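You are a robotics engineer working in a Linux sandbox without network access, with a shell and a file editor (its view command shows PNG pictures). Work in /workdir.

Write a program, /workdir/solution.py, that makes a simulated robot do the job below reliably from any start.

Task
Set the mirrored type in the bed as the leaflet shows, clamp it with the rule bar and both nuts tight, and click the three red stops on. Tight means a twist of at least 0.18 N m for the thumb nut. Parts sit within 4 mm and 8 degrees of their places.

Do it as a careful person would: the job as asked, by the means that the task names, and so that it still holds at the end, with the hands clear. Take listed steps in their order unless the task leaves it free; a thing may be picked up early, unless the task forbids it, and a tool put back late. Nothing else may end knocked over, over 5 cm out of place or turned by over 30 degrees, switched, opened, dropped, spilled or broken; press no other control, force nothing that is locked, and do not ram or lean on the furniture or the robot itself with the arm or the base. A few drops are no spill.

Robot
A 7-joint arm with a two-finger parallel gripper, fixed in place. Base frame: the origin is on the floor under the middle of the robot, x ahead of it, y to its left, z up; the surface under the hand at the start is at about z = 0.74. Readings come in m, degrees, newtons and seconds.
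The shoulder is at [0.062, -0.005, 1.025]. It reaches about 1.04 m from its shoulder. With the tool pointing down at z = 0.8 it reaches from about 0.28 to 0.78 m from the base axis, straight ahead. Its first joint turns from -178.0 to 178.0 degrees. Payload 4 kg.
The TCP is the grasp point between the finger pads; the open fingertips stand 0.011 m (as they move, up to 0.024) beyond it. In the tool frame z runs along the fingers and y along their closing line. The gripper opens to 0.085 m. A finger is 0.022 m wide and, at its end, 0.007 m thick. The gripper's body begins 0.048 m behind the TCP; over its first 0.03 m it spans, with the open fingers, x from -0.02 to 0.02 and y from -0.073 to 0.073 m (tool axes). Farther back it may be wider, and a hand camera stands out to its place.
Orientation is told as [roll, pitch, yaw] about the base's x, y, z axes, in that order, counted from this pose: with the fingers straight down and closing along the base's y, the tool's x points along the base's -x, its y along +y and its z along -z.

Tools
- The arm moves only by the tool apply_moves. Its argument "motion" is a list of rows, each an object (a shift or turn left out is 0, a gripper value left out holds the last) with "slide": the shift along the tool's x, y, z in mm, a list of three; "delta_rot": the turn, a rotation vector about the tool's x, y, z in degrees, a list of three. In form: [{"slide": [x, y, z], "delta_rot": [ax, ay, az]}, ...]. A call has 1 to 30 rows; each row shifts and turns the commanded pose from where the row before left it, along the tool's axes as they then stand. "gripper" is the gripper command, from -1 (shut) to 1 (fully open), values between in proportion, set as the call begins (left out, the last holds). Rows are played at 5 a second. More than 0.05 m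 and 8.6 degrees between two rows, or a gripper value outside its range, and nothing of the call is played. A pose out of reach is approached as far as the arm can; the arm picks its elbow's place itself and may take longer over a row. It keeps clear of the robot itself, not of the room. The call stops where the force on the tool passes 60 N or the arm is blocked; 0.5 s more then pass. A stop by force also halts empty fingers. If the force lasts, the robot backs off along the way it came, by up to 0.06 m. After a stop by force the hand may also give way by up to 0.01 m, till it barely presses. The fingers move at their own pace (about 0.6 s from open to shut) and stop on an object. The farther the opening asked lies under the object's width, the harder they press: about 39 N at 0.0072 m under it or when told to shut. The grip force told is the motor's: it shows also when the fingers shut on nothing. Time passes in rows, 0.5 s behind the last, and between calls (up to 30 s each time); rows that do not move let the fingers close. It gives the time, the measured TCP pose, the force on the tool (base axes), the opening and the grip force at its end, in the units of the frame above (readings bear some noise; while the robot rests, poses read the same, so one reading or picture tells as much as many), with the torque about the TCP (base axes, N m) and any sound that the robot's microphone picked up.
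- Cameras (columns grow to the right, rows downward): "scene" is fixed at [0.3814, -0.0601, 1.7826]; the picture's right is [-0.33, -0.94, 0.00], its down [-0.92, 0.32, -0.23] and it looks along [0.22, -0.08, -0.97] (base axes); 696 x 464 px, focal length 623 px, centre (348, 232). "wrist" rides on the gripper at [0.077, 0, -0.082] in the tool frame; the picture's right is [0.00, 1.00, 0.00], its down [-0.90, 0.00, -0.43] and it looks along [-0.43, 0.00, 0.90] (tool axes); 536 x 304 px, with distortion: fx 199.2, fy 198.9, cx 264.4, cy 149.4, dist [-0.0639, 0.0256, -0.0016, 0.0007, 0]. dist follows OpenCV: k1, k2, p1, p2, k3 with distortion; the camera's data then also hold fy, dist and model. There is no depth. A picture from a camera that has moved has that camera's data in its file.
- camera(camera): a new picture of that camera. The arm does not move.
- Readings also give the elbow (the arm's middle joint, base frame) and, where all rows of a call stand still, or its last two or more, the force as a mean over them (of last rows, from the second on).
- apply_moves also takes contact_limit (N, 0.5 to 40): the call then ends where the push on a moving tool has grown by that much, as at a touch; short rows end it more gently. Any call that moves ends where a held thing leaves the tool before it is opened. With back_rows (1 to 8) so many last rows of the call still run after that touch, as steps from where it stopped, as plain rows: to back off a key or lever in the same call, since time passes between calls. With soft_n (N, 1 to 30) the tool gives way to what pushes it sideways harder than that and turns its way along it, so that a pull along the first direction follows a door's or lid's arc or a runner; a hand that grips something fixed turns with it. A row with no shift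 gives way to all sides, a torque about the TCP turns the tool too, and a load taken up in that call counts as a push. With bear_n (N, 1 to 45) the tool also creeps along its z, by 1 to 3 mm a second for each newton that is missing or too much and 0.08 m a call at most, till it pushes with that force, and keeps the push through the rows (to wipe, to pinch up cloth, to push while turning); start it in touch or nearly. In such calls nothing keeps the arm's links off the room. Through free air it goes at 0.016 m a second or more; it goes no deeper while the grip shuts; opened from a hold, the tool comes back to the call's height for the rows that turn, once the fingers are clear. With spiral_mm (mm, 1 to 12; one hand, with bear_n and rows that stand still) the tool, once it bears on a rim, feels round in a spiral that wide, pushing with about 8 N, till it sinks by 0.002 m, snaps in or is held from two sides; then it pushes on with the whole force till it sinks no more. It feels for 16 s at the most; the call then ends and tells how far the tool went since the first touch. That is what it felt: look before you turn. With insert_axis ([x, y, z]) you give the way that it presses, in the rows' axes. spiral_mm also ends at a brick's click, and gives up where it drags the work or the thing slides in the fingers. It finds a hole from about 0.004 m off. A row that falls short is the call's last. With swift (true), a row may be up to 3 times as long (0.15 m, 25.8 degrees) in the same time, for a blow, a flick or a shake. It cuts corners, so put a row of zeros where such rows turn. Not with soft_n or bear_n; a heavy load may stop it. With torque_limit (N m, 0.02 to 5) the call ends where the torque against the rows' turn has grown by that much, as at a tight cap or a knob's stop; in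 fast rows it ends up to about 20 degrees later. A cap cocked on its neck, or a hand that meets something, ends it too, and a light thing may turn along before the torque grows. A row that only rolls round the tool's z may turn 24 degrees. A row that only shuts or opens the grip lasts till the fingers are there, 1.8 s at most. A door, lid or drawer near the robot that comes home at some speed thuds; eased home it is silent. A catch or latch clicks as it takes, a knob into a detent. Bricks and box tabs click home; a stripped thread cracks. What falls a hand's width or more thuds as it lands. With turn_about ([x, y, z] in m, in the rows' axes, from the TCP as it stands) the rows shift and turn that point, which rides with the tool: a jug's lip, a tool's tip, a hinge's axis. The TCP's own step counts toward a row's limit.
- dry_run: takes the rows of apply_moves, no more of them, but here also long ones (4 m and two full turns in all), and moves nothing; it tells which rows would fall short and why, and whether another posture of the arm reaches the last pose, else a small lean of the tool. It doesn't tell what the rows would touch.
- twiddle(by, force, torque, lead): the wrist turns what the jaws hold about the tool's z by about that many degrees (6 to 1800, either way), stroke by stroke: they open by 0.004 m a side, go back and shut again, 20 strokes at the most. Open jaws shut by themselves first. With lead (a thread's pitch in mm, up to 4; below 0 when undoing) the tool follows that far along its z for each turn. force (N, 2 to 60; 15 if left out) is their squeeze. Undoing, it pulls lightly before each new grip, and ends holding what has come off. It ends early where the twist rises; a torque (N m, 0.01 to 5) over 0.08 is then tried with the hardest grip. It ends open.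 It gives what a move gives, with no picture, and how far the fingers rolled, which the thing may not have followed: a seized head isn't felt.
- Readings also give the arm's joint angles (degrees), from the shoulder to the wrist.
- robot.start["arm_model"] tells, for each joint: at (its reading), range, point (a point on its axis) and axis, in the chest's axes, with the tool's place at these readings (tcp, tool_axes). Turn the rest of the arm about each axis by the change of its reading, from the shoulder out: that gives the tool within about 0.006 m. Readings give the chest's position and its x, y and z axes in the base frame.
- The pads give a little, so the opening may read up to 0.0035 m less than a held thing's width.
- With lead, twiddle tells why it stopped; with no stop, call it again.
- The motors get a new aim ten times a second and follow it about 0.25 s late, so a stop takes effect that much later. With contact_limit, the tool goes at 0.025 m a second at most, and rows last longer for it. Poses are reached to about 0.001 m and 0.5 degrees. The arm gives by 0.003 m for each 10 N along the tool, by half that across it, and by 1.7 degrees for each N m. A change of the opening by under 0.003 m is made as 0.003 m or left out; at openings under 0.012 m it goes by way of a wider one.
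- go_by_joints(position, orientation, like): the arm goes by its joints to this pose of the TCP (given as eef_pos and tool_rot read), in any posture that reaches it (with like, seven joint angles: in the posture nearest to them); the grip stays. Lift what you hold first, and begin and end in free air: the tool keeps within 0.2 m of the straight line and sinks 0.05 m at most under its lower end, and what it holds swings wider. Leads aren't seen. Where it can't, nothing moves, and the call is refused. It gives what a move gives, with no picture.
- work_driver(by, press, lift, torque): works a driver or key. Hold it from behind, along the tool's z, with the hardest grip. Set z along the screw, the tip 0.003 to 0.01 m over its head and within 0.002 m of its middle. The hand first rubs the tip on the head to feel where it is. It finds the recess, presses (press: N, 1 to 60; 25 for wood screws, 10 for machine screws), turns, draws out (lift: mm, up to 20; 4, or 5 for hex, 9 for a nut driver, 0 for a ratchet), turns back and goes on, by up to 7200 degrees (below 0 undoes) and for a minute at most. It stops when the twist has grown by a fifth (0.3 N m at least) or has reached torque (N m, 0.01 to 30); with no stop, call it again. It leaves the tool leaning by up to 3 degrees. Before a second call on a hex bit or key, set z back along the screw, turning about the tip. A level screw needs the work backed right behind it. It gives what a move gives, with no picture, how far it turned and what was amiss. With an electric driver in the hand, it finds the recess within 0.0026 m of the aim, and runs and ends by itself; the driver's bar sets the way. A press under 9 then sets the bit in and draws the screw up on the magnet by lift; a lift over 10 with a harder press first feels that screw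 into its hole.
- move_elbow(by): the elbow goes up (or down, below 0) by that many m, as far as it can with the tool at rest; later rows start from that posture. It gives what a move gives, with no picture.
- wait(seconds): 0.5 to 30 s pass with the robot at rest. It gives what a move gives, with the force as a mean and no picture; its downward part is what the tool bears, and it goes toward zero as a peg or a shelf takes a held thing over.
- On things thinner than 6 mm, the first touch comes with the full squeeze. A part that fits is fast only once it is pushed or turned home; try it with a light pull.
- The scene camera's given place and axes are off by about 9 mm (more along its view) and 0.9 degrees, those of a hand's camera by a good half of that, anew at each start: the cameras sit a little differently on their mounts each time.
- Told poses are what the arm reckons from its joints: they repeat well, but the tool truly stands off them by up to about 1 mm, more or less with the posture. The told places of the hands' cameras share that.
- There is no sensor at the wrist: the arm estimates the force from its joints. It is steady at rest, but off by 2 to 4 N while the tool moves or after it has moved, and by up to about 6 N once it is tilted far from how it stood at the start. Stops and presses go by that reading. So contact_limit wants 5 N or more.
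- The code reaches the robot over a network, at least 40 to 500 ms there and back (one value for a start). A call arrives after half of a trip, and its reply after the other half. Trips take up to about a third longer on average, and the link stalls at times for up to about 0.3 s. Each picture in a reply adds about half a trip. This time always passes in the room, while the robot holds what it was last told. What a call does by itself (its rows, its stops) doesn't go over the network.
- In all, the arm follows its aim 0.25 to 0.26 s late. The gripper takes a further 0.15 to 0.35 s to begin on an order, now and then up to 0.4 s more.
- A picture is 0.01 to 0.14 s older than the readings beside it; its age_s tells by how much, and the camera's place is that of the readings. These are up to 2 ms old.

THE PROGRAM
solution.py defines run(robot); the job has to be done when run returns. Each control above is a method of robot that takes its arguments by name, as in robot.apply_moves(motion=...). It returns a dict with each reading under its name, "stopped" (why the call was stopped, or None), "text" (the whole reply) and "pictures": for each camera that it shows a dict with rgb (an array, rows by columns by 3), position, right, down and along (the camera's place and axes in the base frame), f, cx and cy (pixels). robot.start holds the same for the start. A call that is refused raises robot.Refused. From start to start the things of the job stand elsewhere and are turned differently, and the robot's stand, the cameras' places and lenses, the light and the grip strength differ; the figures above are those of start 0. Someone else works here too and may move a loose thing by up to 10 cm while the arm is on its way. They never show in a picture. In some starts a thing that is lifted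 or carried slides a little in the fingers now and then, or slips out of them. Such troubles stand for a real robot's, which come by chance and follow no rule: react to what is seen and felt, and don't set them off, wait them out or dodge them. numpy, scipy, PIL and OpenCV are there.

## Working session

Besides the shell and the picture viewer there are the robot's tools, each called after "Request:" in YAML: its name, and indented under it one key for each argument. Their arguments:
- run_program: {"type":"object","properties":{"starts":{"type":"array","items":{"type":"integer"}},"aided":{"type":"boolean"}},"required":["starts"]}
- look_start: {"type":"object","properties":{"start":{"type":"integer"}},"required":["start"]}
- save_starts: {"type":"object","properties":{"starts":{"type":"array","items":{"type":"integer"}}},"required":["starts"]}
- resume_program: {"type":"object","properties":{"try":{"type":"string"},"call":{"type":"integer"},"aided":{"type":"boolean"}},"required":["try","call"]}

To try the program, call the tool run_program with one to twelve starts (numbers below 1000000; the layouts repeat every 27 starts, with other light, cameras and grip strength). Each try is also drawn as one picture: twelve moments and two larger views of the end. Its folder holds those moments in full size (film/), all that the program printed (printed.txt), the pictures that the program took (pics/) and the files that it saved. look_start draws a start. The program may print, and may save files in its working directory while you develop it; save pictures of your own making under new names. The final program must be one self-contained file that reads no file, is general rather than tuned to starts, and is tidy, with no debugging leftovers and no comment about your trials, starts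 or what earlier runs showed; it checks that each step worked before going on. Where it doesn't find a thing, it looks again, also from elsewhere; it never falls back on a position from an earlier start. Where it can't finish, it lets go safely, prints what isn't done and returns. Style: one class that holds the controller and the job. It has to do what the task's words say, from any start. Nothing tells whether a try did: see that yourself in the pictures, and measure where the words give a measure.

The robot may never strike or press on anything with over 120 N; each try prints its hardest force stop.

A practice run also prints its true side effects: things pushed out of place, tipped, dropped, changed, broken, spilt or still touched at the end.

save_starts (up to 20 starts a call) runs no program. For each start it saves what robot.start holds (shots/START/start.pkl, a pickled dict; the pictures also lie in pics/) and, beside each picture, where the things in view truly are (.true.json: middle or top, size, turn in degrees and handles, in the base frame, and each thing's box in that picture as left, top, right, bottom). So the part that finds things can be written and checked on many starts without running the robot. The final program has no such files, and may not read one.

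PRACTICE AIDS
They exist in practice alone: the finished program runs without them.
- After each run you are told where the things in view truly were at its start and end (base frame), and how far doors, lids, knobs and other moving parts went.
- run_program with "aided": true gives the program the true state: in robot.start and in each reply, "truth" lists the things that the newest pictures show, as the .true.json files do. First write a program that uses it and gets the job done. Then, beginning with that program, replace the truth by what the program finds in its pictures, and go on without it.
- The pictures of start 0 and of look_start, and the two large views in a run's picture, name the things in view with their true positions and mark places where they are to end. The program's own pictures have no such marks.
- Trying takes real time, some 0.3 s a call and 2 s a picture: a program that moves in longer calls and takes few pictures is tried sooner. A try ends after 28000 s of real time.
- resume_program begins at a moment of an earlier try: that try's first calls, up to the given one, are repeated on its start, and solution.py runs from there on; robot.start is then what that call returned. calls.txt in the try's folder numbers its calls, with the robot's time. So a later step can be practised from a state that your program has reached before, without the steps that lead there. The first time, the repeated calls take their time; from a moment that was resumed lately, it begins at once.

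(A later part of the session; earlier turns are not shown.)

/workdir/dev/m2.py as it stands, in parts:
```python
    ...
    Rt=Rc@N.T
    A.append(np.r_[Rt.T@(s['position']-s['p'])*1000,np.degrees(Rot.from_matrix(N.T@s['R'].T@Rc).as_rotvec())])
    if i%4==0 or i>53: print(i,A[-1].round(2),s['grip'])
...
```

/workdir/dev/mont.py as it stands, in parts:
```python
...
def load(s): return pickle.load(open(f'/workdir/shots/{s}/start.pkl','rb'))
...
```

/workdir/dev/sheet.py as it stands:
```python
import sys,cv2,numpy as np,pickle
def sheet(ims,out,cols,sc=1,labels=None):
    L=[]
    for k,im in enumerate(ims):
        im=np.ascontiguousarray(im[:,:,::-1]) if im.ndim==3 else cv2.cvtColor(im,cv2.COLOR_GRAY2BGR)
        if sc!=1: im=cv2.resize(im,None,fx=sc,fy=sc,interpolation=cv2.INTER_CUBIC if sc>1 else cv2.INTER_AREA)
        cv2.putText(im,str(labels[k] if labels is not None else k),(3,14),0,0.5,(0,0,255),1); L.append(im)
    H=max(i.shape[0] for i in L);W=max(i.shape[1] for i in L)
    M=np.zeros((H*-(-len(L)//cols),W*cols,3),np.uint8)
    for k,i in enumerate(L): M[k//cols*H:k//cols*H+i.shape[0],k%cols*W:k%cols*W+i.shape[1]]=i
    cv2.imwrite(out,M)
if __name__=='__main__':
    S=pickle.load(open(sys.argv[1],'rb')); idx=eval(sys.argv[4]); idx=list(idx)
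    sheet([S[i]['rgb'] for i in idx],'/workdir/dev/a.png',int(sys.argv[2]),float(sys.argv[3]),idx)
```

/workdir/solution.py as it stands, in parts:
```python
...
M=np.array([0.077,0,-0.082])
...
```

```bash
cd /workdir; cat > dev/geo.py <<'E'
# measuring tools (dev only). units: mm
import pickle,numpy as np,cv2,sys
from types import SimpleNamespace as NS
from scipy.spatial.transform import Rotation as Rot
from scipy.optimize import least_squares
from scipy.ndimage import gaussian_filter1d
from sheet import sheet
NOM=np.array([[0,-.9026,-.4305],[1,0,0],[0,-.4305,.9026]]); NOM=Rot.from_matrix(NOM).as_matrix()
def pose(R,p):
    T=np.eye(4);T[:3,:3]=R;T[:3,3]=p;return T
def twist(x): return pose(Rot.from_rotvec(x[3:]).as_matrix(),x[:3])
def app(T,X): return X@T[:3,:3].T+T[:3,3]
def mkview(s,src='tcp'):
    Rc=Rot.from_matrix(np.array([s['right'],s['down'],s['along']]).T).as_matrix()
    Rt=Rc@NOM.T
    p=s['p']*1000 if src=='tcp' else np.array(s['position'])*1000-Rt@[76.7,0,-82.15]
    v=NS(img=s['rgb'].astype(np.float32),tool=pose(Rt,p),f=np.array([s['f'],s['fy']]),c=np.array([s['cx'],s['cy']]),k=np.array(s['dist']))
    m=np.ones((304,536),np.uint8)
    cv2.fillPoly(m,[np.array([[0,285],[50,235],[110,215],[165,175],[200,175],[200,215],[175,280],[360,280],[325,215],[325,175],[365,175],[420,215],[480,235],[536,285],[536,304],[0,304]])],0)
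    m[:3]=0;m[:,:3]=0;m[:,-3:]=0
    v.mask=m; return v
MOUNT=pose(NOM,[76.7,0,-82.15])
def pix(v,C):
    x=C[...,:2]/np.maximum(C[...,2:],1e-3); r=(x*x).sum(-1,keepdims=True); k=v.k
    r=np.minimum(r,4)
    xy=x[...,:1]*x[...,1:]
    d=x*(1+k[0]*r+k[1]*r*r)+np.concatenate([2*k[2]*xy+k[3]*(r+2*x[...,:1]**2),k[2]*(r+2*x[...,1:]**2)+2*k[3]*xy],-1)
    return d*v.f+v.c
def samp(img,uv): 
    return cv2.remap(img,uv[...,0].astype(np.float32),uv[...,1].astype(np.float32),cv2.INTER_CUBIC,borderMode=cv2.BORDER_REPLICATE)
def measure(v,uv,n,pol,R):
    o=np.arange(-R-2,R+2.01,.5); t=n[:,::-1]*[1,-1]
    q=uv[:,None]+o[None,:,None]*n[:,None]
    pr=sum(samp(v.img,q+a*t[:,None]) for a in (-1,0,1))/3
    g=gaussian_filter1d(pr,1.2,axis=1,order=1)*2
    mag=np.sqrt((g*g).mean(2)); sg=g.mean(2)*pol[:,None]
    mag=np.where(sg<0,0,mag)
    pk=(mag[:,1:-1]>=mag[:,:-2])&(mag[:,1:-1]>mag[:,2:])
    sc=np.where(pk,np.sqrt(mag[:,1:-1])*np.exp(-.5*(o[1:-1]/R)**2),0); sc[:,:3]=0; sc[:,-3:]=0
    j=sc.argmax(1)+1; i=np.arange(len(j)); a,b,c=mag[i,j-1],mag[i,j],mag[i,j+1]
    return o[j]+.25*(a-c)/np.minimum(a-2*b+c,-1e-6), np.where(sc.max(1)>0,b,0)
def rrect(w,h,r,n=5):
    P=[]
    for k,(sx,sy) in enumerate(((1,1),(-1,1),(-1,-1),(1,-1))):
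        for a in np.radians(np.linspace(90*k,90*k+90,n)): P.append([sx*(w/2-r)+r*np.cos(a),sy*(h/2-r)+r*np.sin(a)])
    return np.array(P)
def rect(w,h): return np.array([[w,h],[-w,h],[-w,-h],[w,-h]])/2
def circ(r,n=24): a=np.arange(n)*2*np.pi/n; return r*np.c_[np.cos(a),np.sin(a)]
CNT={}
def rim(key,poly,z,kind,pol=0,step=4,up=1,wall=1):
    # rows: P(3) T(3) NA(3) NB(3) kind pol ; poly ccw; image normal points out of polygon
    a=np.asarray(poly,float);b=np.roll(a,-1,0);L=np.linalg.norm(b-a,axis=1)
    cnt=CNT.setdefault(key,np.maximum(1,np.round(L/step)).astype(int)); out=[]
    for i in range(len(a)):
        t=(b[i]-a[i])/L[i]
        for f in (np.arange(cnt[i])+.5)/cnt[i]:
            out.append([*(a[i]+f*(b[i]-a[i])),z,*t,0,0,0,up,wall*t[1],-wall*t[0],0,kind,pol])
    return np.array(out)
def posts(poly,z0,z1,kind,n=4):
    a=np.asarray(poly,float);t=np.roll(a,-1,0)-a;t/=np.linalg.norm(t,axis=1)[:,None];N=np.c_[t[:,1],-t[:,0],0*t[:,0]]
    return np.array([[*a[i],z0+(z1-z0)*f,0,0,1,*N[i-1],*N[i],kind,0] for i in range(len(a)) for f in (np.arange(n)+.5)/n])
# kind 0 convex(any) 1 concave(both) 2 silhouette
def visible(E,eye,boxes=()):
    d=eye-E[:,:3]; u=d/np.linalg.norm(d,axis=1)[:,None]; a=(u*E[:,6:9]).sum(1)>0;b=(u*E[:,9:12]).sum(1)>0
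    ok=np.where(E[:,12]==0,a|b,np.where(E[:,12]==1,a&b,a^b))
    for lo,hi in boxes:
        t0=(np.array(lo)+.15-E[:,:3])/d;t1=(np.array(hi)-.15-E[:,:3])/d
        ok&=~(np.maximum(np.minimum(t0,t1).max(1),0)<np.maximum(t0,t1).min(1))
    return ok
def solve(build,x0,views,free,Rs=(8,5,3,2,2),per_view=False,draw=None,minstr=3,pv_sig=(0.5,0.003)):
    """build(x)->list of (T,E,boxes); x dict incl m0..m5 (mount)"""
    x=dict(x0); pv=np.zeros((len(views),6))
    def cam(x,v,w): return v.tool@twist(w)@MOUNT@twist(np.array([x[f'm{i}'] for i in range(6)])*[1,1,1,.001,.001,.001])
    for R in Rs:
        objs=build(x); M=[]
        for vi,v in enumerate(views):
            for oi,(T,E,boxes) in enumerate(objs):
                A=np.linalg.inv(cam(x,v,pv[vi]))@T; C=app(A,E[:,:3]); uv=pix(v,C)
                ok=visible(E,np.linalg.inv(A)[:3,3],boxes)&(C[:,2]>30)&(uv>0).all(1)&(uv<[535,303]).all(1)&(np.hypot(C[:,0],C[:,1])<1.8*C[:,2])
                ok[ok]&=v.mask[uv[ok,1].astype(int),uv[ok,0].astype(int)]>0
                i=np.flatnonzero(ok)
                if len(i)<3: continue
                t=pix(v,app(A,E[i,:3]+E[i,3:6]*.1))-uv[i]; t/=np.linalg.norm(t,axis=1)[:,None]; n=np.c_[-t[:,1],t[:,0]]
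                d,s=measure(v,uv[i],n,E[i,13],R); g=s>minstr
                M.append((vi,oi,i[g],uv[i][g]+d[g,None]*n[g],n[g],np.minimum(s[g]/12,1)**.5,uv[i]))
        def res(z,split=False):
            y=dict(x);y.update(zip(free,z)); objs=build(y); Cs=[np.linalg.inv(cam(y,v,w)) for v,w in zip(views,pv)]
            r=[w*((pix(views[vi],app(Cs[vi]@objs[oi][0],objs[oi][1][i,:3]))-q)*n).sum(1) for vi,oi,i,q,n,w,_ in M]
            return r if split else np.concatenate(r)
        sol=least_squares(res,[x[k] for k in free],loss='cauchy',f_scale=max(R/5,.3),max_nfev=6,diff_step=None,x_scale='jac') if free else None
        if free: x.update(zip(free,sol.x))
        if per_view and R<=3:
            objs=build(x)
            for k,v in enumerate(views):
                def r2(w):
                    Ci=np.linalg.inv(cam(x,v,w))
                    return np.concatenate([ww*((pix(v,app(Ci@objs[oi][0],objs[oi][1][i,:3]))-q)*n).sum(1) for vi,oi,i,q,n,ww,_ in M if vi==k]+[w/np.repeat(pv_sig,3)*.3])
                pv[k]=least_squares(r2,pv[k],loss='cauchy',f_scale=.4,x_scale='jac',max_nfev=6).x
        r=res([x[k] for k in free]); print('R',R,'n',len(r),'mad',np.median(abs(r)).round(3))
    if draw is not None:
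        ims=[]
        for k in draw:
            im=cv2.resize(views[k].img.astype(np.uint8),None,fx=3,fy=3,interpolation=cv2.INTER_CUBIC); al=[]
            for m in M:
                if m[0]==k:
                    al.append(m[6])
                    for u in m[6]: cv2.circle(im,tuple(((u+.5)*3-.5).round().astype(int)),1,(0,255,0),-1)
            if al:
                al=np.vstack(al)*3; lo=np.maximum(al.min(0)-25,0).astype(int); hi=(al.max(0)+25).astype(int); ims.append(im[lo[1]:hi[1],lo[0]:hi[0]])
        sheet(ims,'/workdir/dev/a.png',2 if ims[0].shape[1]>500 else 4)
    return x,pv,[cam(x,v,w) for v,w in zip(views,pv)]
def ortho(v,C,T,w,h,res):
    X,Y=np.meshgrid(np.arange(-w/2,w/2+1e-6,res),np.arange(h/2,-h/2-1e-6,-res))
    return samp(v.img,pix(v,app(np.linalg.inv(C)@T,np.dstack([X,Y,0*X]))))
def Rz(a): return Rot.from_euler('z',a,degrees=True).as_matrix()
E
cat > dev/fitbed.py <<'E'
from geo import *
S=pickle.load(open('/workdir/runs/006_start12/shots.pkl','rb'))
V=[mkview(s) for s in S[1:22]]
x=dict(x=553,y=125,z=759,yaw=-90,r=8,**{f'm{i}':0 for i in range(6)})
def build(x): return [(pose(Rz(x['yaw']),[x['x'],x['y'],x['z']]),rim('o',rrect(230,170,x['r']),0,0,-1,8),[])]
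x,pv,C=solve(build,x,V,list(x),Rs=(14,10,6,3,2))
print({k:round(float(v),2) for k,v in x.items()})
T=build(x)[0][0]
sheet([ortho(V[k],C[k],T,240,180,.25).clip(0,255).astype(np.uint8) for k in (2,11)],'/workdir/dev/a.png',2)
E
cd dev; python3 fitbed.py
```

```text
R 14 n 1502 mad 0.148
R 10 n 1500 mad 0.118
R 6 n 1481 mad 0.111
R 3 n 1476 mad 0.107
R 2 n 1461 mad 0.105
{'x': 552.83, 'y': 125.34, 'z': 761.21, 'yaw': -89.69, 'r': 8.03, 'm0': 0.92, 'm1': 2.25, 'm2': -1.74, 'm3': 5.24, 'm4': 4.56, 'm5': -3.36}
```

View /workdir/dev/a.png

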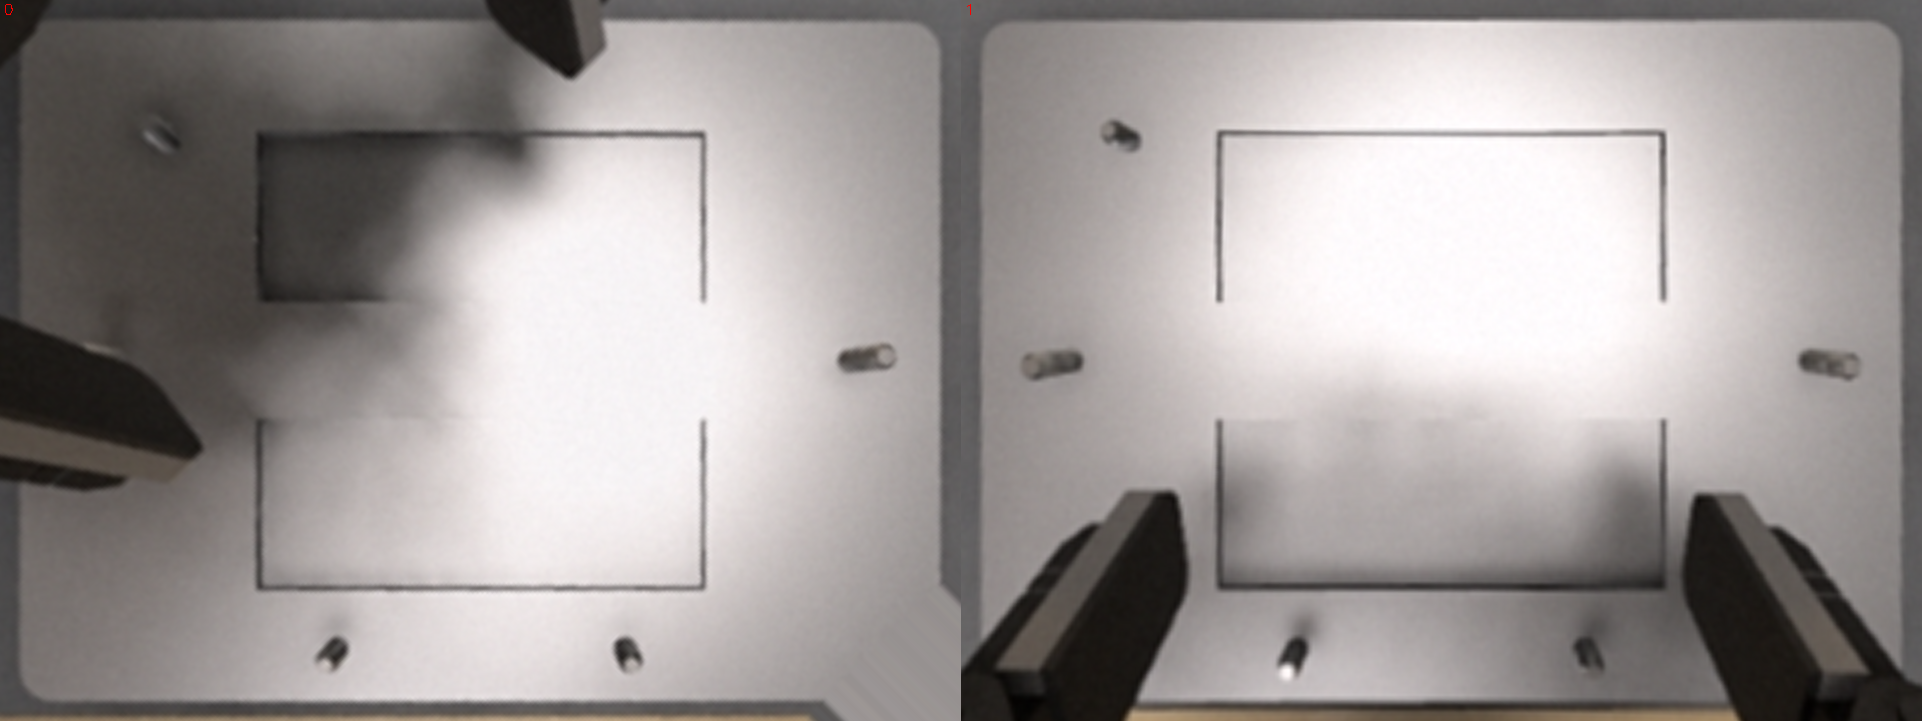

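```bash
cd /workdir/dev; cat > fitbed2.py <<'E'
from geo import *
S=pickle.load(open('/workdir/runs/006_start12/shots.pkl','rb'))
for src in ('cam','tcp'):
  V=[mkview(s,src) for s in S[1:22]]
  x={'x': 552.83, 'y': 125.34, 'z': 761.21, 'yaw': -89.69, 'r': 8.03, 'm0': 0.92, 'm1': 2.25, 'm2': -1.74, 'm3': 5.24, 'm4': 4.56, 'm5': -3.36}
  x.update(pw=112,ph=42.5,py=36,pw2=112,py2=-36,pd=3,sx=97,sr=3,sh=18,ax=-78,ay=55,bx=36,by=-72,pr=2.5,ph_=11,th=12)
  def build(x):
    E=[rim('o',rrect(230,170,x['r']),0,0,-1,8),rim('o',rrect(230,170,x['r']),-x['th'],1,1,8)]
    for w,y in ((x['pw'],x['py']),(x['pw2'],x['py2'])):
        P=rect(w,x['ph'])+[0,y]
        E+= [rim('p',P,0,1,1,wall=-1),rim('p',P,-x['pd'],1,-1,wall=-1)]
    for c,r,h in (((x['sx'],0),x['sr'],x['sh']),((-x['sx'],0),x['sr'],x['sh']),((x['ax'],x['ay']),x['pr'],x['ph_']),((x['bx'],x['by']),x['pr'],x['ph_']),((-x['bx'],x['by']),x['pr'],x['ph_'])):
        E+=[rim('c',circ(r,12)+c,h,0),rim('c',circ(r,12)+c,0,1),posts(circ(r,36)+c,0,h,2)]
    return [(pose(Rz(x['yaw']),[x['x'],x['y'],x['z']]),np.vstack(E),[])]
  x,pv,C=solve(build,x,V,list(x),Rs=(4,3,2,2),draw=[0,1,7,10])
  print(src,{k:round(float(v),2) for k,v in x.items()})
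x,pv,C=solve(build,x,V,list(x),Rs=(2,2,1.5),draw=[0,1,7,10],per_view=True)
print({k:round(float(v),2) for k,v in x.items()}); print(pv.std(0)*[1,1,1,57.3,57.3,57.3])
pickle.dump(x,open('bedx.pkl','wb'))
E
time python3 fitbed2.py
```

```text
R 4 n 7131 mad 0.736
R 3 n 7040 mad 0.707
R 2 n 6798 mad 0.657
R 2 n 6798 mad 0.657
cam {'x': 552.83, 'y': 125.34, 'z': 761.21, 'yaw': -89.69, 'r': 8.03, 'm0': 0.92, 'm1': 2.25, 'm2': -1.74, 'm3': 5.24, 'm4': 4.56, 'm5': -3.36, 'pw': 112.0, 'ph': 42.5, 'py': 36.0, 'pw2': 112.0, 'py2': -36.0, 'pd': 3.0, 'sx': 97.0, 'sr': 3.0, 'sh': 18.0, 'ax': -78.0, 'ay': 55.0, 'bx': 36.0, 'by': -72.0, 'pr': 2.5, 'ph_': 11.0, 'th': 12.0}
R 4 n 7147 mad 0.396
R 3 n 7068 mad 0.39
R 2 n 6959 mad 0.376
R 2 n 6959 mad 0.376
tcp {'x': 552.83, 'y': 125.34, 'z': 761.21, 'yaw': -89.69, 'r': 8.03, 'm0': 0.92, 'm1': 2.25, 'm2': -1.74, 'm3': 5.24, 'm4': 4.56, 'm5': -3.36, 'pw': 112.0, 'ph': 42.5, 'py': 36.0, 'pw2': 112.0, 'py2': -36.0, 'pd': 3.0, 'sx': 97.0, 'sr': 3.0, 'sh': 18.0, 'ax': -78.0, 'ay': 55.0, 'bx': 36.0, 'by': -72.0, 'pr': 2.5, 'ph_': 11.0, 'th': 12.0}
R 2 n 6959 mad 0.305
R 2 n 6966 mad 0.174
R 1.5 n 6819 mad 0.151
{'x': 552.81, 'y': 125.36, 'z': 761.56, 'yaw': -89.68, 'r': 8.02, 'm0': 0.94, 'm1': 2.34, 'm2': -2.0, 'm3': 5.47, 'm4': 4.54, 'm5': -3.59, 'pw': 112.3, 'ph': 42.79, 'py': 36.03, 'pw2': 112.23, 'py2': -35.97, 'pd': 4.12, 'sx': 96.71, 'sr': 2.79, 'sh': 17.76, 'ax': -77.95, 'ay': 54.94, 'bx': 36.01, 'by': -71.91, 'pr': 2.81, 'ph_': 8.85, 'th': -1736893.57}
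[0.21369991 0.17765503 0.09993099 0.09186946 0.06832127 0.03135924]
real	0m8.787s
user	0m10.455s
sys	0m0.184s
```

View /workdir/dev/a.png

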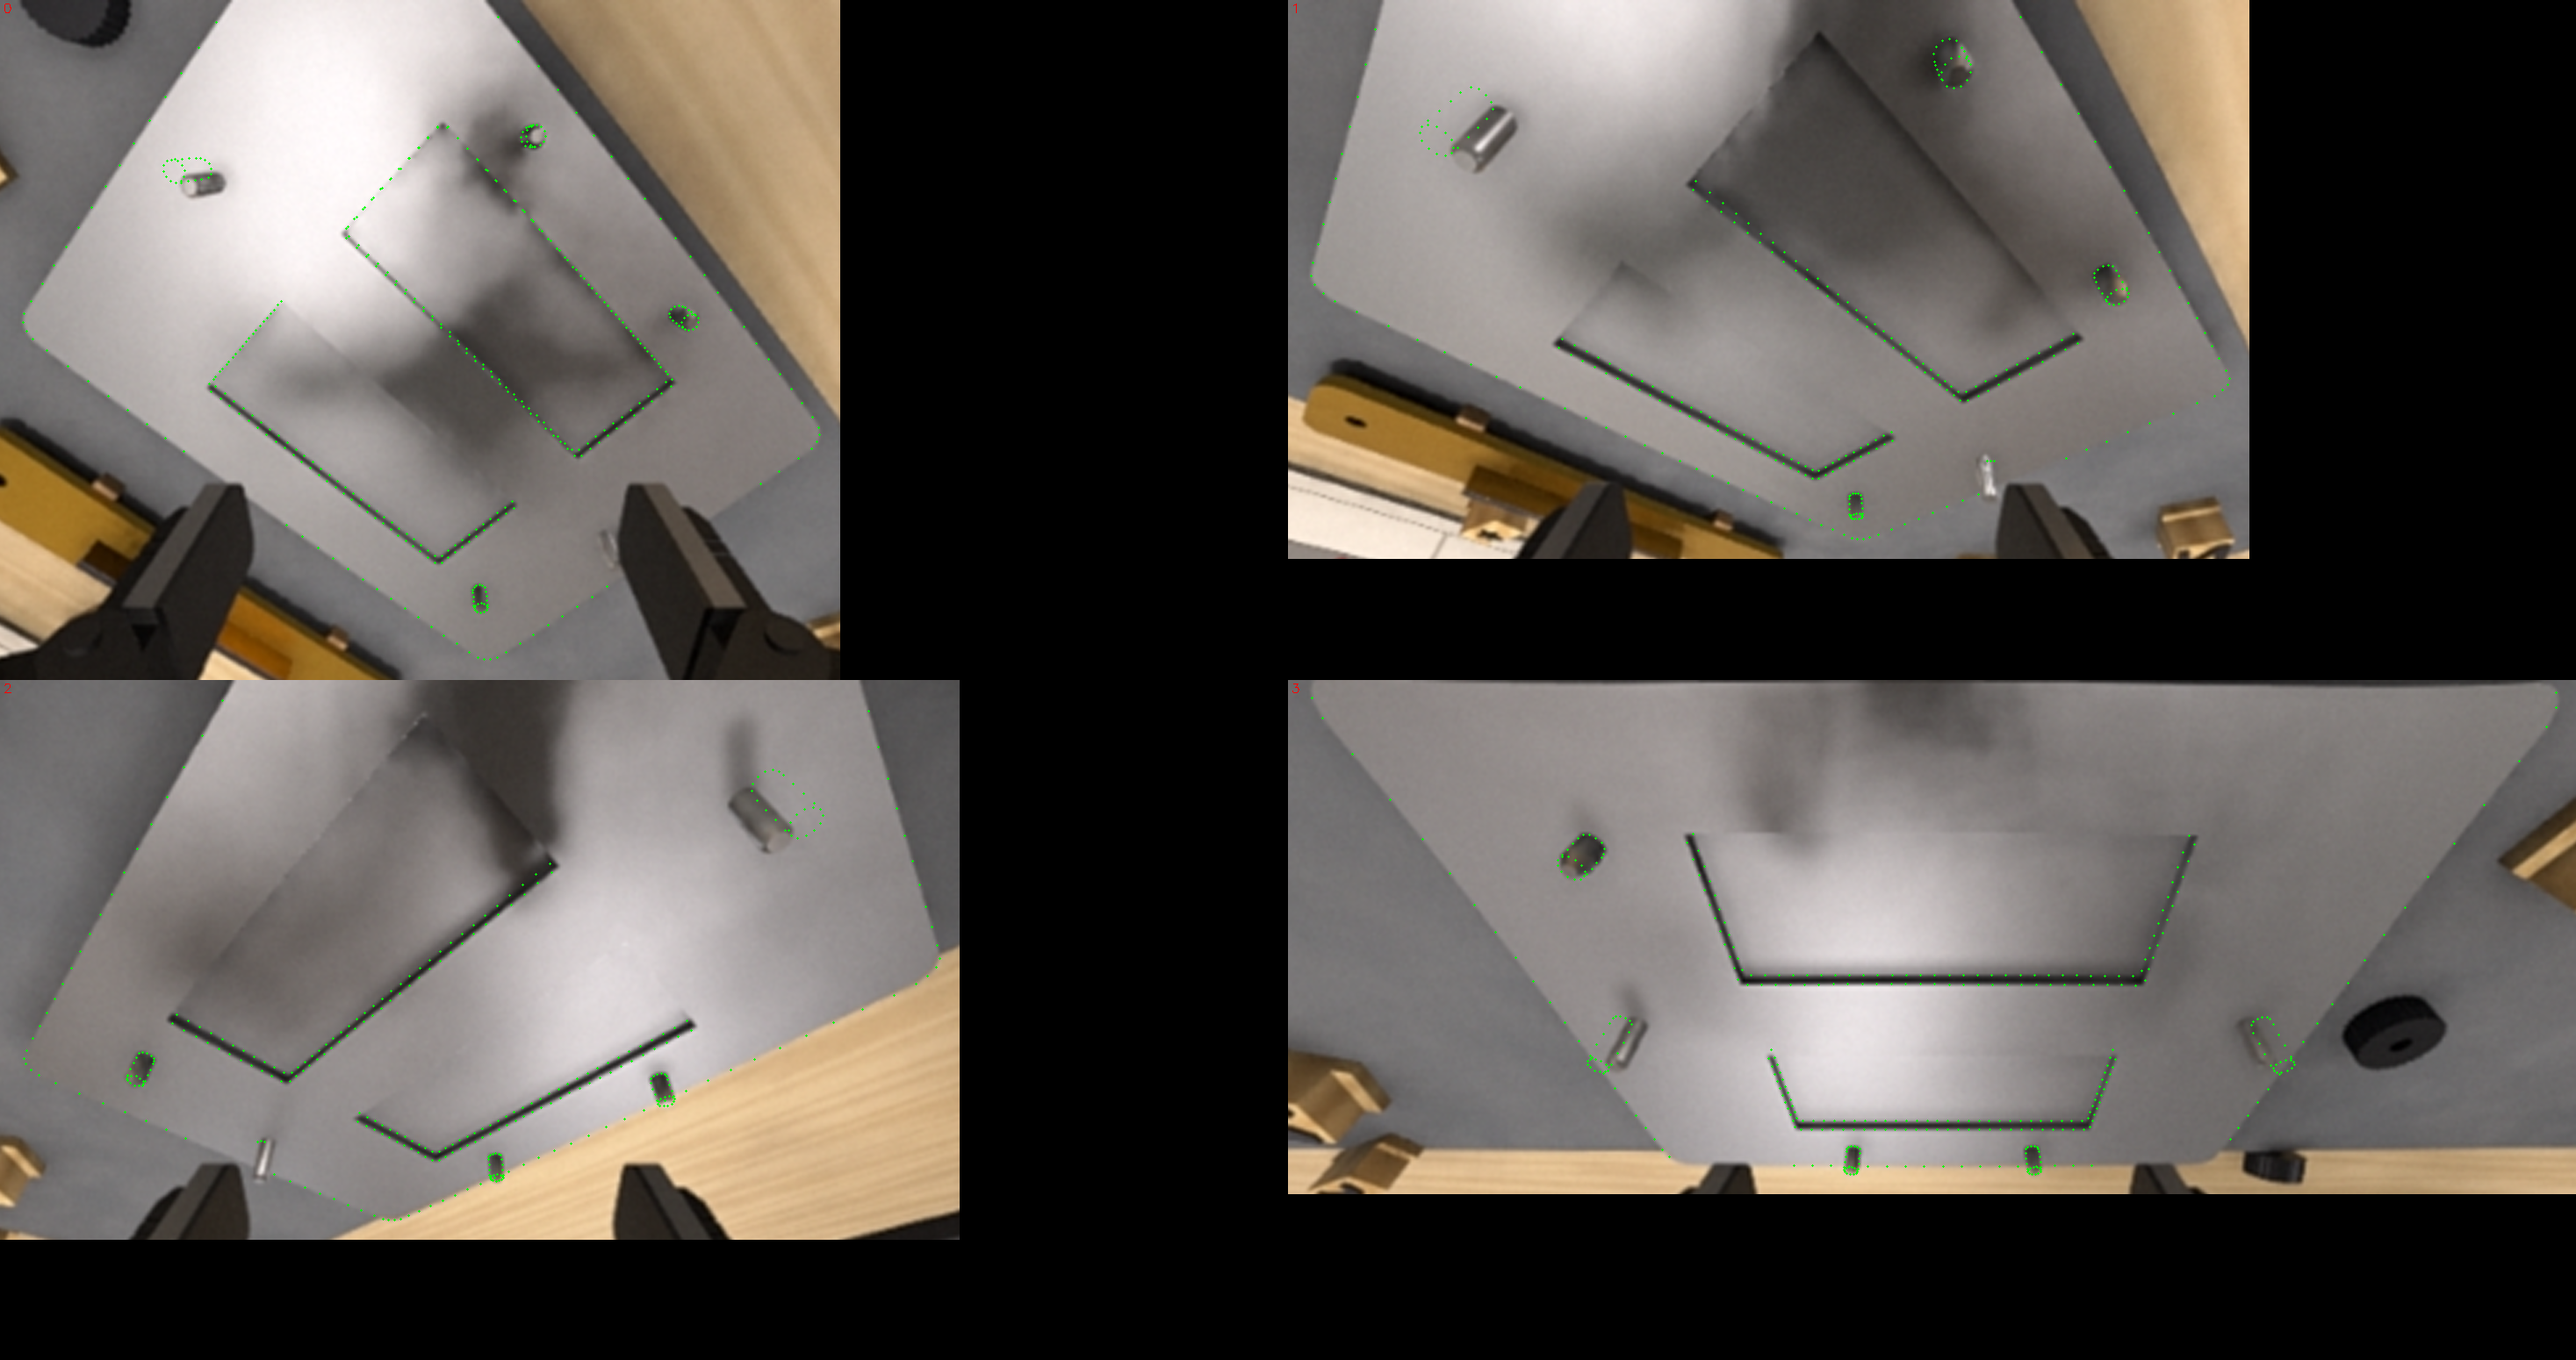

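```bash
cd /workdir/dev; python3 - <<'E'
s=open('geo.py').read()
s=s.replace("""        sol=least_squares(res,[x[k] for k in free],loss='cauchy',f_scale=max(R/5,.3),max_nfev=6,diff_step=None,x_scale='jac') if free else None
        if free: x.update(zip(free,sol.x))
""","""        z=np.array([x[k] for k in free],float); r0=res(z); J=np.array([(res(z+d)-r0)/.01 for d in np.eye(len(z))*.01]).T; dz=0*z
        for _ in range(8):
            w=1/(1+((r0+J@dz)/max(R/5,.3))**2); dz=-np.linalg.solve(J.T@(J*w[:,None])+.02*np.eye(len(z)),J.T@(w*r0))
        x.update(zip(free,z+dz))
""").replace("print('R',R,'n',len(r),'mad',np.median(abs(r)).round(3))","last=('n',len(r),'mad',np.median(abs(r)).round(3))").replace("    if draw is not None:","    print(*last)\n    if draw is not None:")
open('geo.py','w').write(s)
E
sed -i 's/sx=97/sx=92/; s/pd=3/pd=4/; s/ph_=11/ph_=9/' fitbed2.py; python3 fitbed2.py
cat > fitblk.py <<'E'
from geo import *
S=pickle.load(open('/workdir/runs/006_start12/shots.pkl','rb'))
V=[None]+[mkview(s) for s in S[1:]]
bx=pickle.load(open('bedx.pkl','rb')); mt={k:bx[k] for k in bx if k[0]=='m'}
def blk(w,L,l,hf,h):
    F=rect(w,L);B=rect(w,l)
    E=[rim('b',B,h,0,0,3),posts(B,hf,h,0),rim('f',F,0,1,0,3),posts(F,0,hf,0,2)]
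    a=rim('f',F,hf,0,0,3); E.append(a[abs(a[:,1])>l/2])
    a=rim('b',B,hf,1,0,3); E.append(a[abs(a[:,1])>l/2-.01])
    return E
B={'n':(516,365,749,-20,26,range(22,38)),'g':(604,-40,749,161,24,range(38,46)),'w':(699,359,749,-16,34,range(22,38)),'l':(641,409,749,170,19,range(22,38)),'o':(571,378,749,-55,27,range(22,38)),'t':(617,470,740,94,22,range(22,38)),'i':(716,475,740,167,13,range(22,38)),'m':(459,386,749,-156,14,range(22,38)),'s':(767,103,740,75,16,range(46,54))}
if __name__=='__main__':
  for k,(X,Y,Z,yaw,w,vs) in B.items():
    CNT.clear()
    x=dict(x=X,y=Y,z=Z+.3,yaw=yaw,w=w,L=42,l=30,hf=6,h=21,**mt); keep={}
    def build(x):
        F=rect(x['w'],x['L']);Bd=rect(x['w'],x['l']);h=x['h'];hf=x['hf']
        E=[rim('b',Bd,h,0,0,3),posts(Bd,hf,h,0),rim('f',F,0,1,0,3),posts(F,0,hf,0,2)]
        a=rim('f',F,hf,0,0,3); E.append(a[keep.setdefault('a',abs(a[:,1])>x['l']/2)])
        a=rim('b',Bd,hf,1,0,3); E.append(a[abs(a[:,3])>.9])
        return [(pose(Rz(x['yaw']),[x['x'],x['y'],x['z']]),np.vstack(E),[((-x['w']/2,-x['L']/2,0),(x['w']/2,x['L']/2,hf)),((-x['w']/2,-x['l']/2,0),(x['w']/2,x['l']/2,h))])]
    x,pv,C=solve(build,x,[V[i] for i in vs],'x y z yaw w L l hf h'.split(),Rs=(5,4,3,2,2,1.5,1.5),draw=range(8) if k=='g' else None)
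    print(k,{k:round(float(v),2) for k,v in x.items() if k[0]!='m'})
E
python3 fitblk.py
```

```text
n 7331 mad 0.208
cam {'x': 553.24, 'y': 124.35, 'z': 761.8, 'yaw': -89.63, 'r': 8.18, 'm0': 0.73, 'm1': 2.59, 'm2': -2.13, 'm3': 4.72, 'm4': 5.52, 'm5': -3.9, 'pw': 112.23, 'ph': 42.83, 'py': 36.02, 'pw2': 112.16, 'py2': -35.94, 'pd': 4.16, 'sx': 92.1, 'sr': 2.93, 'sh': 16.77, 'ax': -78.05, 'ay': 55.03, 'bx': 36.04, 'by': -71.87, 'pr': 2.87, 'ph_': 8.23, 'th': 12.0}
n 7327 mad 0.192
tcp {'x': 552.83, 'y': 125.29, 'z': 761.31, 'yaw': -89.68, 'r': 8.06, 'm0': 0.91, 'm1': 2.23, 'm2': -1.84, 'm3': 4.88, 'm4': 4.77, 'm5': -3.25, 'pw': 112.24, 'ph': 42.8, 'py': 36.04, 'pw2': 112.2, 'py2': -35.97, 'pd': 4.18, 'sx': 92.04, 'sr': 2.93, 'sh': 16.89, 'ax': -78.02, 'ay': 55.03, 'bx': 36.03, 'by': -71.92, 'pr': 2.87, 'ph_': 8.26, 'th': 12.0}
n 7228 mad 0.15
{'x': 552.84, 'y': 125.28, 'z': 761.3, 'yaw': -89.7, 'r': 8.05, 'm0': 0.91, 'm1': 2.24, 'm2': -1.84, 'm3': 4.89, 'm4': 4.74, 'm5': -3.08, 'pw': 112.28, 'ph': 42.81, 'py': 36.02, 'pw2': 112.17, 'py2': -35.98, 'pd': 4.13, 'sx': 92.03, 'sr': 2.94, 'sh': 16.8, 'ax': -78.06, 'ay': 54.99, 'bx': 36.02, 'by': -71.94, 'pr': 2.87, 'ph_': 8.21, 'th': 12.0}
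[0.17219318 0.18651605 0.0952183  0.09672945 0.07550904 0.03148904]
n 1025 mad 0.323
n {'x': 516.21, 'y': 364.92, 'z': 749.19, 'yaw': -20.08, 'w': 25.7, 'L': 42.02, 'l': 32.0, 'hf': 5.85, 'h': 21.07}
n 639 mad 0.252
g {'x': 603.69, 'y': -39.64, 'z': 749.46, 'yaw': 161.47, 'w': 24.11, 'L': 41.92, 'l': 31.95, 'hf': 5.63, 'h': 21.0}
n 1072 mad 0.287
w {'x': 699.24, 'y': 359.43, 'z': 749.21, 'yaw': -15.63, 'w': 34.03, 'L': 42.34, 'l': 31.96, 'hf': 5.6, 'h': 20.91}
n 895 mad 0.256
l {'x': 641.01, 'y': 409.27, 'z': 749.35, 'yaw': 169.95, 'w': 18.98, 'L': 42.04, 'l': 31.94, 'hf': 5.46, 'h': 21.03}
n 1089 mad 0.262
o {'x': 570.96, 'y': 378.29, 'z': 749.4, 'yaw': -55.51, 'w': 27.03, 'L': 42.06, 'l': 31.94, 'hf': 5.41, 'h': 20.83}
n 851 mad 0.303
t {'x': 616.56, 'y': 470.07, 'z': 740.54, 'yaw': 94.79, 'w': 21.75, 'L': 41.92, 'l': 31.84, 'hf': 5.47, 'h': 20.88}
n 505 mad 0.315
i {'x': 715.31, 'y': 475.59, 'z': 740.31, 'yaw': 167.34, 'w': 12.7, 'L': 42.37, 'l': 32.45, 'hf': 5.89, 'h': 20.85}
n 552 mad 0.277
m {'x': 458.95, 'y': 385.85, 'z': 749.42, 'yaw': -155.21, 'w': 13.88, 'L': 42.02, 'l': 31.81, 'hf': 5.51, 'h': 20.88}
n 467 mad 0.214
s {'x': 767.03, 'y': 103.36, 'z': 740.25, 'yaw': 75.2, 'w': 15.86, 'L': 41.81, 'l': 31.75, 'hf': 5.71, 'h': 20.97}
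```

View /workdir/dev/a.png

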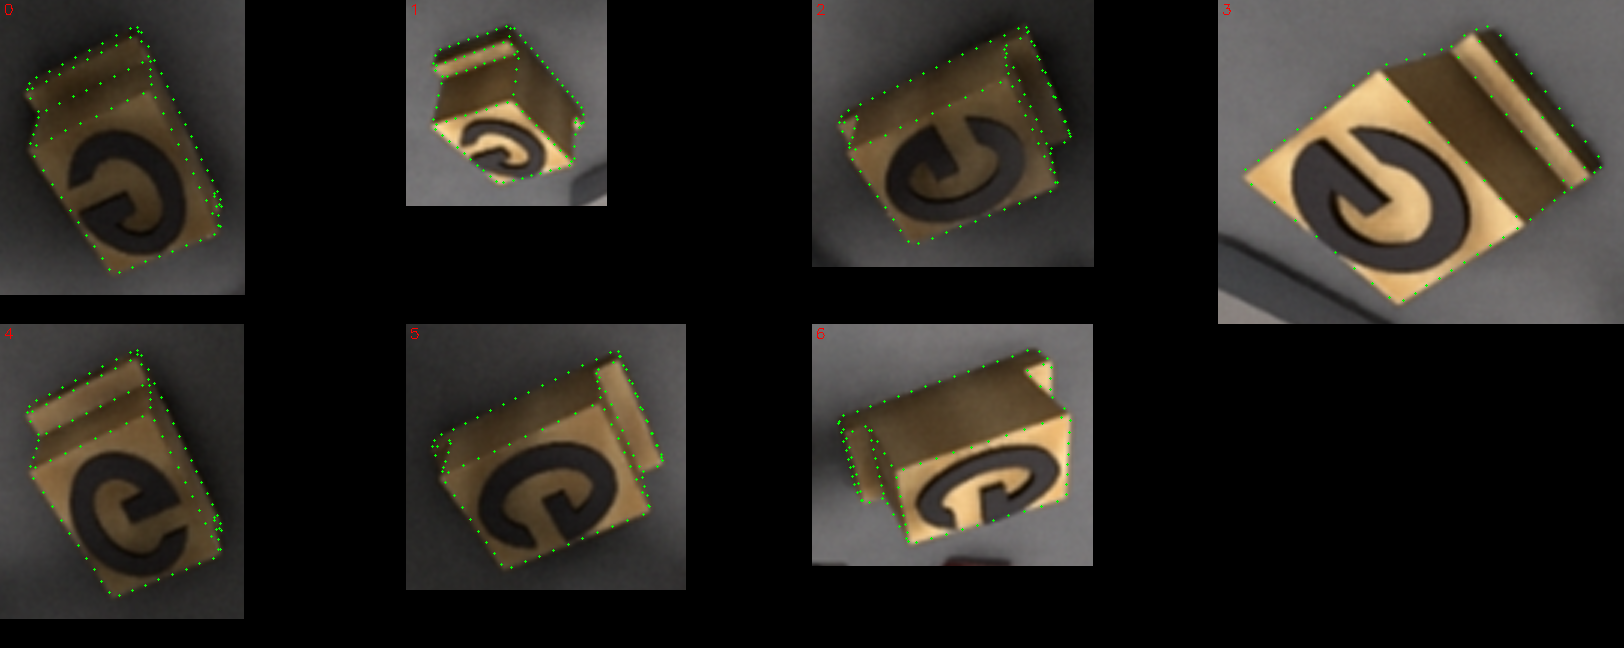

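```bash
cd /workdir
cd dev; cat > glyph.py <<'E'
from fitblk import *
F={'n':(516.21,364.92,749.19,-20.08),'g':(603.69,-39.64,749.36,161.47),'w':(699.24,359.43,749.15,-15.63),'l':(641.01,409.27,749.35,169.95),'o':(570.96,378.29,749.25,-55.51),'t':(616.56,470.07,740.4,94.79),'i':(715.31,475.59,740.2,167.34),'m':(458.95,385.85,749.3,-155.21),'s':(767.03,103.36,740.2,75.2)}
Mt=MOUNT@twist(np.array([mt[f'm{i}'] for i in range(6)])*[1,1,1,.001,.001,.001])
if __name__=='__main__':
  ims=[]
  for k,(X,Y,Z,yaw) in F.items():
    T=pose(Rz(yaw),[X,Y,Z+22.7]); c=[]
    for i in B[k][5]:
        C=V[i].tool@Mt; d=C[:3,3]-T[:3,3]; u=pix(V[i],app(np.linalg.inv(C),T[:3,3]))
        if 25<u[0]<510 and 20<u[1]<180: c.append((np.linalg.norm(d)**3/d[2]**2,i,C))
    c.sort(key=lambda a:a[0]); im=np.mean([ortho(V[i],C,T,40,40,.1) for _,i,C in c[:3]],0); im=(im*230/np.percentile(im,98)).clip(0,255).astype(np.uint8)
    for g in range(0,401,50): im[g,::5]=(0,255,255); im[::5,g]=(0,255,255)
    ims.append(im)
  sheet(ims,'a.png',5,1,list(F))
E
python3 glyph.py
```

```text
(no output)
```

View /workdir/dev/a.png

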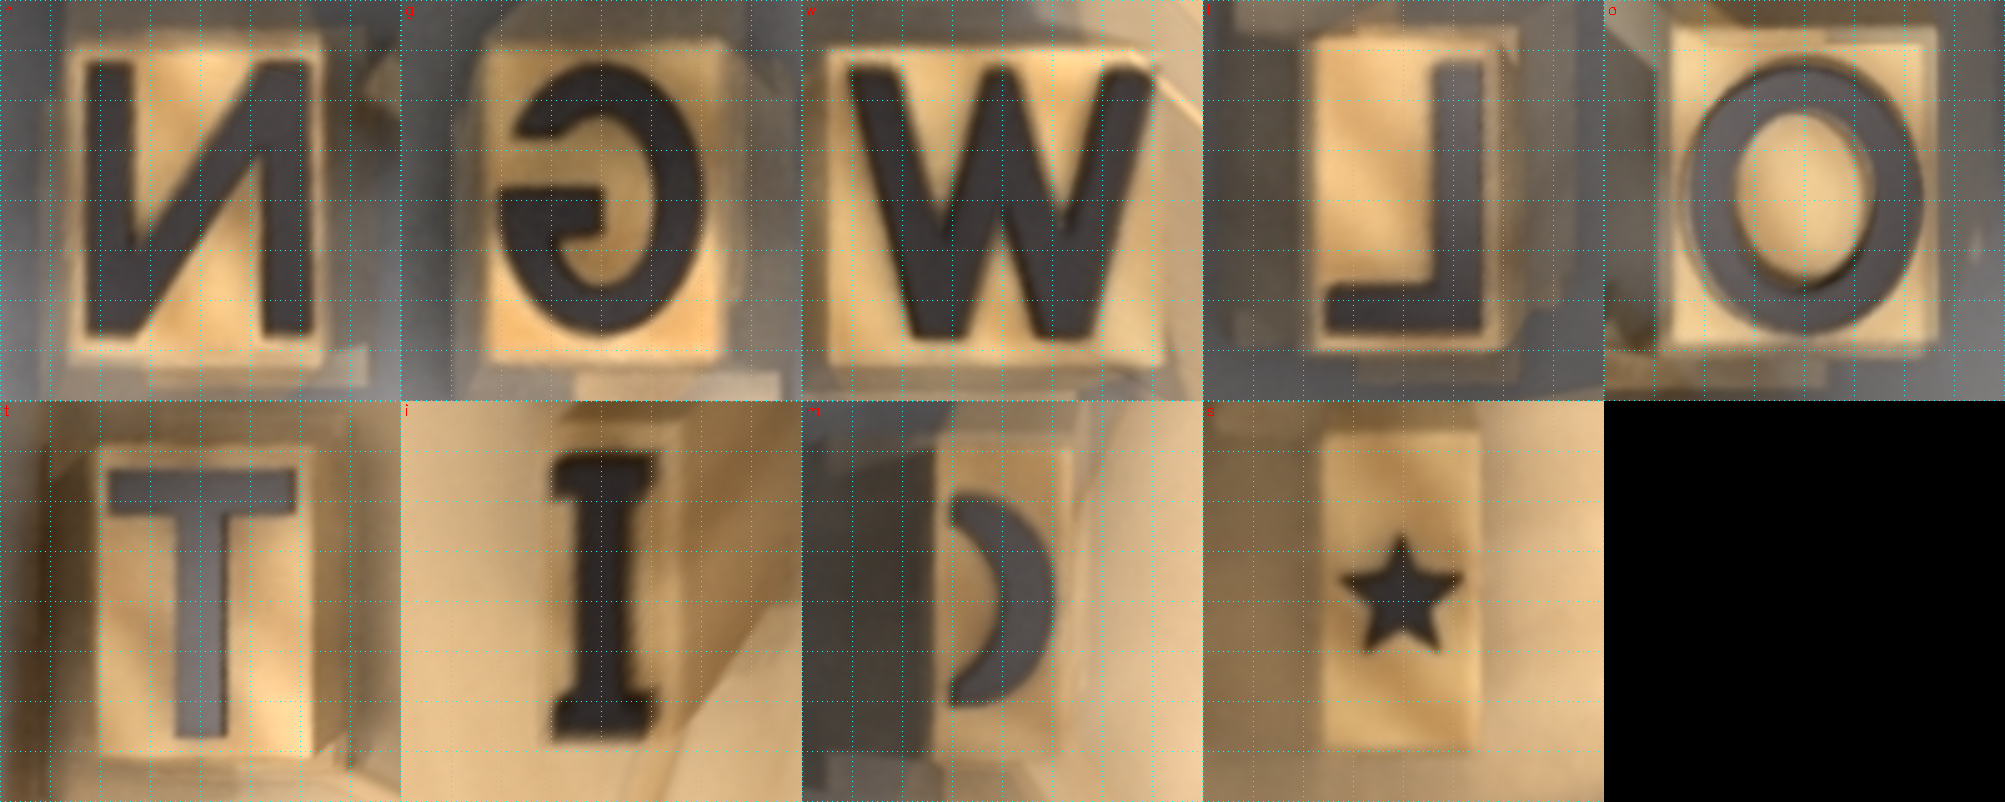

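```bash
cd /workdir/dev; cat > glyph2.py <<'E'
from glyph import *
def arc(a,b,t0,t1,n,cx=0): t=np.radians(np.linspace(t0,t1,n)); return np.c_[cx+a*np.cos(t),b*np.sin(t)]
def half(P): P=np.array(P,float); return np.vstack([P,-P])
def mir(P): P=np.array(P,float); return np.vstack([P,P[::-1]*[-1,1]])
G={'n':(dict(a=11.3,b=13.5,s=6.7,c=6,d=5),lambda x:[half([(-x['a'],-x['b']),(-x['c'],-x['b']),(x['s'],x['d']),(x['s'],-x['b']),(x['a'],-x['b'])])]),
't':(dict(a=9.5,b=13.5,s=2.4,d=8.8),lambda x:[mir([(x['s'],-x['b']),(x['s'],x['d']),(x['a'],x['d']),(x['a'],x['b'])])]),
'i':(dict(a=5,b=13.8,s=2.4,d=10),lambda x:[mir([(x['a'],-x['b']),(x['a'],-x['d']),(x['s'],-x['d']),(x['s'],x['d']),(x['a'],x['d']),(x['a'],x['b'])])]),
'l':(dict(a=7.8,b=13.5,s=3.1,d=-8.8),lambda x:[[(-x['a'],-x['b']),(x['a'],-x['b']),(x['a'],x['b']),(x['s'],x['b']),(x['s'],x['d']),(-x['a'],x['d'])]]),
'w':(dict(a=15.3,b=13.5,c=8.8,d=3.6,e=-1,f=10.6,g=6.1,h=-4,i=1.4),lambda x:[np.vstack([[(0,x['e'])],mir([(x['d'],-x['b']),(x['c'],-x['b']),(x['a'],x['b']),(x['f'],x['b']),(x['g'],x['h']),(x['i'],x['b'])])])]),
'o':(dict(a=11.8,b=13.5,c=7.1,d=8.8),lambda x:[arc(x['a'],x['b'],0,345,24),arc(x['c'],x['d'],345,0,24)]),
'g':(dict(a=10.3,b=13.5,c=5.6,d=8.8,e=6.3,f=1.2,g=-3.5,h=0,t=150,u=135),lambda x:[np.vstack([arc(x['a'],x['b'],-180,x['t'],23),arc(x['c'],x['d'],x['u'],-155,16),[(x['h'],x['g']),(x['h'],x['f']),(-x['a'],x['f'])]])]),
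'm':(dict(a=10.5,b=10.8,cx=-5,t=90,c=5.3,d=7.5),lambda x:[np.vstack([arc(x['a'],x['b'],-90,90,13,x['cx']),arc(x['c'],x['d'],90,-90,9,x['cx'])])]),
's':(dict(a=6.7,c=2.8),lambda x:[[(r*np.cos(t),r*np.sin(t)) for r,t in zip([x['a'],x['c']]*5,np.radians(90+36*np.arange(10)))]])}
for k,(X,Y,Z,yaw) in F.items():
    CNT.clear(); x=dict(X=X,Y=Y,Z=Z,top=23,**G[k][0],**mt)
    def build(x):
        E=[]
        for j,P in enumerate(G[k][1](x)): E+=[rim(j,P,x['top'],2,1,2),rim(j,P,21,1,1,2)]
        E.append(rim('b',rect(B[k][4]-.2,32),21,0,0,2))
        return [(pose(Rz(yaw),[x['X'],x['Y'],x['Z']]),np.vstack(E),[])]
    x,pv,C=solve(build,x,[V[i] for i in B[k][5]],['X','Y','Z','top',*G[k][0]],Rs=(2,2,1.5,1.5),minstr=5)
    print(k,{k:round(float(v),2) for k,v in x.items() if k[0]!='m'})
E
python3 glyph2.py | grep -v '^n [0-9]'
python3 - <<'E'
import cv2,pickle,numpy as np
from sheet import sheet
S=pickle.load(open('../runs/006_start12/shots.pkl','rb'))
a=cv2.imread('../runs/004_start12/pics/007_wrist.png')[80:190,250:385,::-1][::-1,::-1]
ims=[a,S[40]['rgb'][30:200,0:135],S[7]['rgb'][0:135,10:150],S[2]['rgb'][130:240,60:200],S[39]['rgb'][40:130,400:490],S[38]['rgb'][5:90,320:410],S[40]['rgb'][100:180,420:500],S[45]['rgb'][170:230,360:430]]
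sheet([cv2.resize(np.ascontiguousarray(i),None,fx=440/max(i.shape),fy=440/max(i.shape),interpolation=cv2.INTER_CUBIC) for i in ims],'a.png',4)
E
```

```text
n {'X': 516.06, 'Y': 364.94, 'Z': 749.3, 'top': 23.2, 'a': 10.98, 'b': 13.24, 's': 6.8, 'c': 6.2, 'd': 6.56}
g {'X': 603.59, 'Y': -39.64, 'Z': 749.55, 'top': 22.97, 'a': 10.05, 'b': 13.5, 'c': 5.69, 'd': 8.94, 'e': 6.3, 'f': 0.84, 'g': -3.35, 'h': -0.3, 't': 151.44, 'u': 132.9}
w {'X': 699.14, 'Y': 359.44, 'Z': 749.24, 'top': 23.28, 'a': 14.95, 'b': 13.28, 'c': 8.23, 'd': 4.19, 'e': 2.18, 'f': 10.9, 'g': 6.11, 'h': -6.0, 'i': 0.94}
l {'X': 641.0, 'Y': 409.21, 'Z': 749.41, 'top': 23.04, 'a': 7.66, 'b': 13.41, 's': 3.18, 'd': -9.01}
o {'X': 570.96, 'Y': 378.28, 'Z': 749.32, 'top': 22.95, 'a': 11.68, 'b': 13.39, 'c': 7.2, 'd': 8.87}
t {'X': 616.6, 'Y': 470.08, 'Z': 740.55, 'top': 22.89, 'a': 9.14, 'b': 13.43, 's': 2.39, 'd': 8.8}
i {'X': 715.45, 'Y': 475.51, 'Z': 740.34, 'top': 23.18, 'a': 4.57, 'b': 13.17, 's': 2.23, 'd': 10.95}
m {'X': 458.99, 'Y': 385.88, 'Z': 749.46, 'top': 22.95, 'a': 10.37, 'b': 10.76, 'cx': -4.95, 't': 90.0, 'c': 4.75, 'd': 7.65}
s {'X': 766.85, 'Y': 103.34, 'Z': 740.34, 'top': 23.32, 'a': 6.24, 'c': 2.67}
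```

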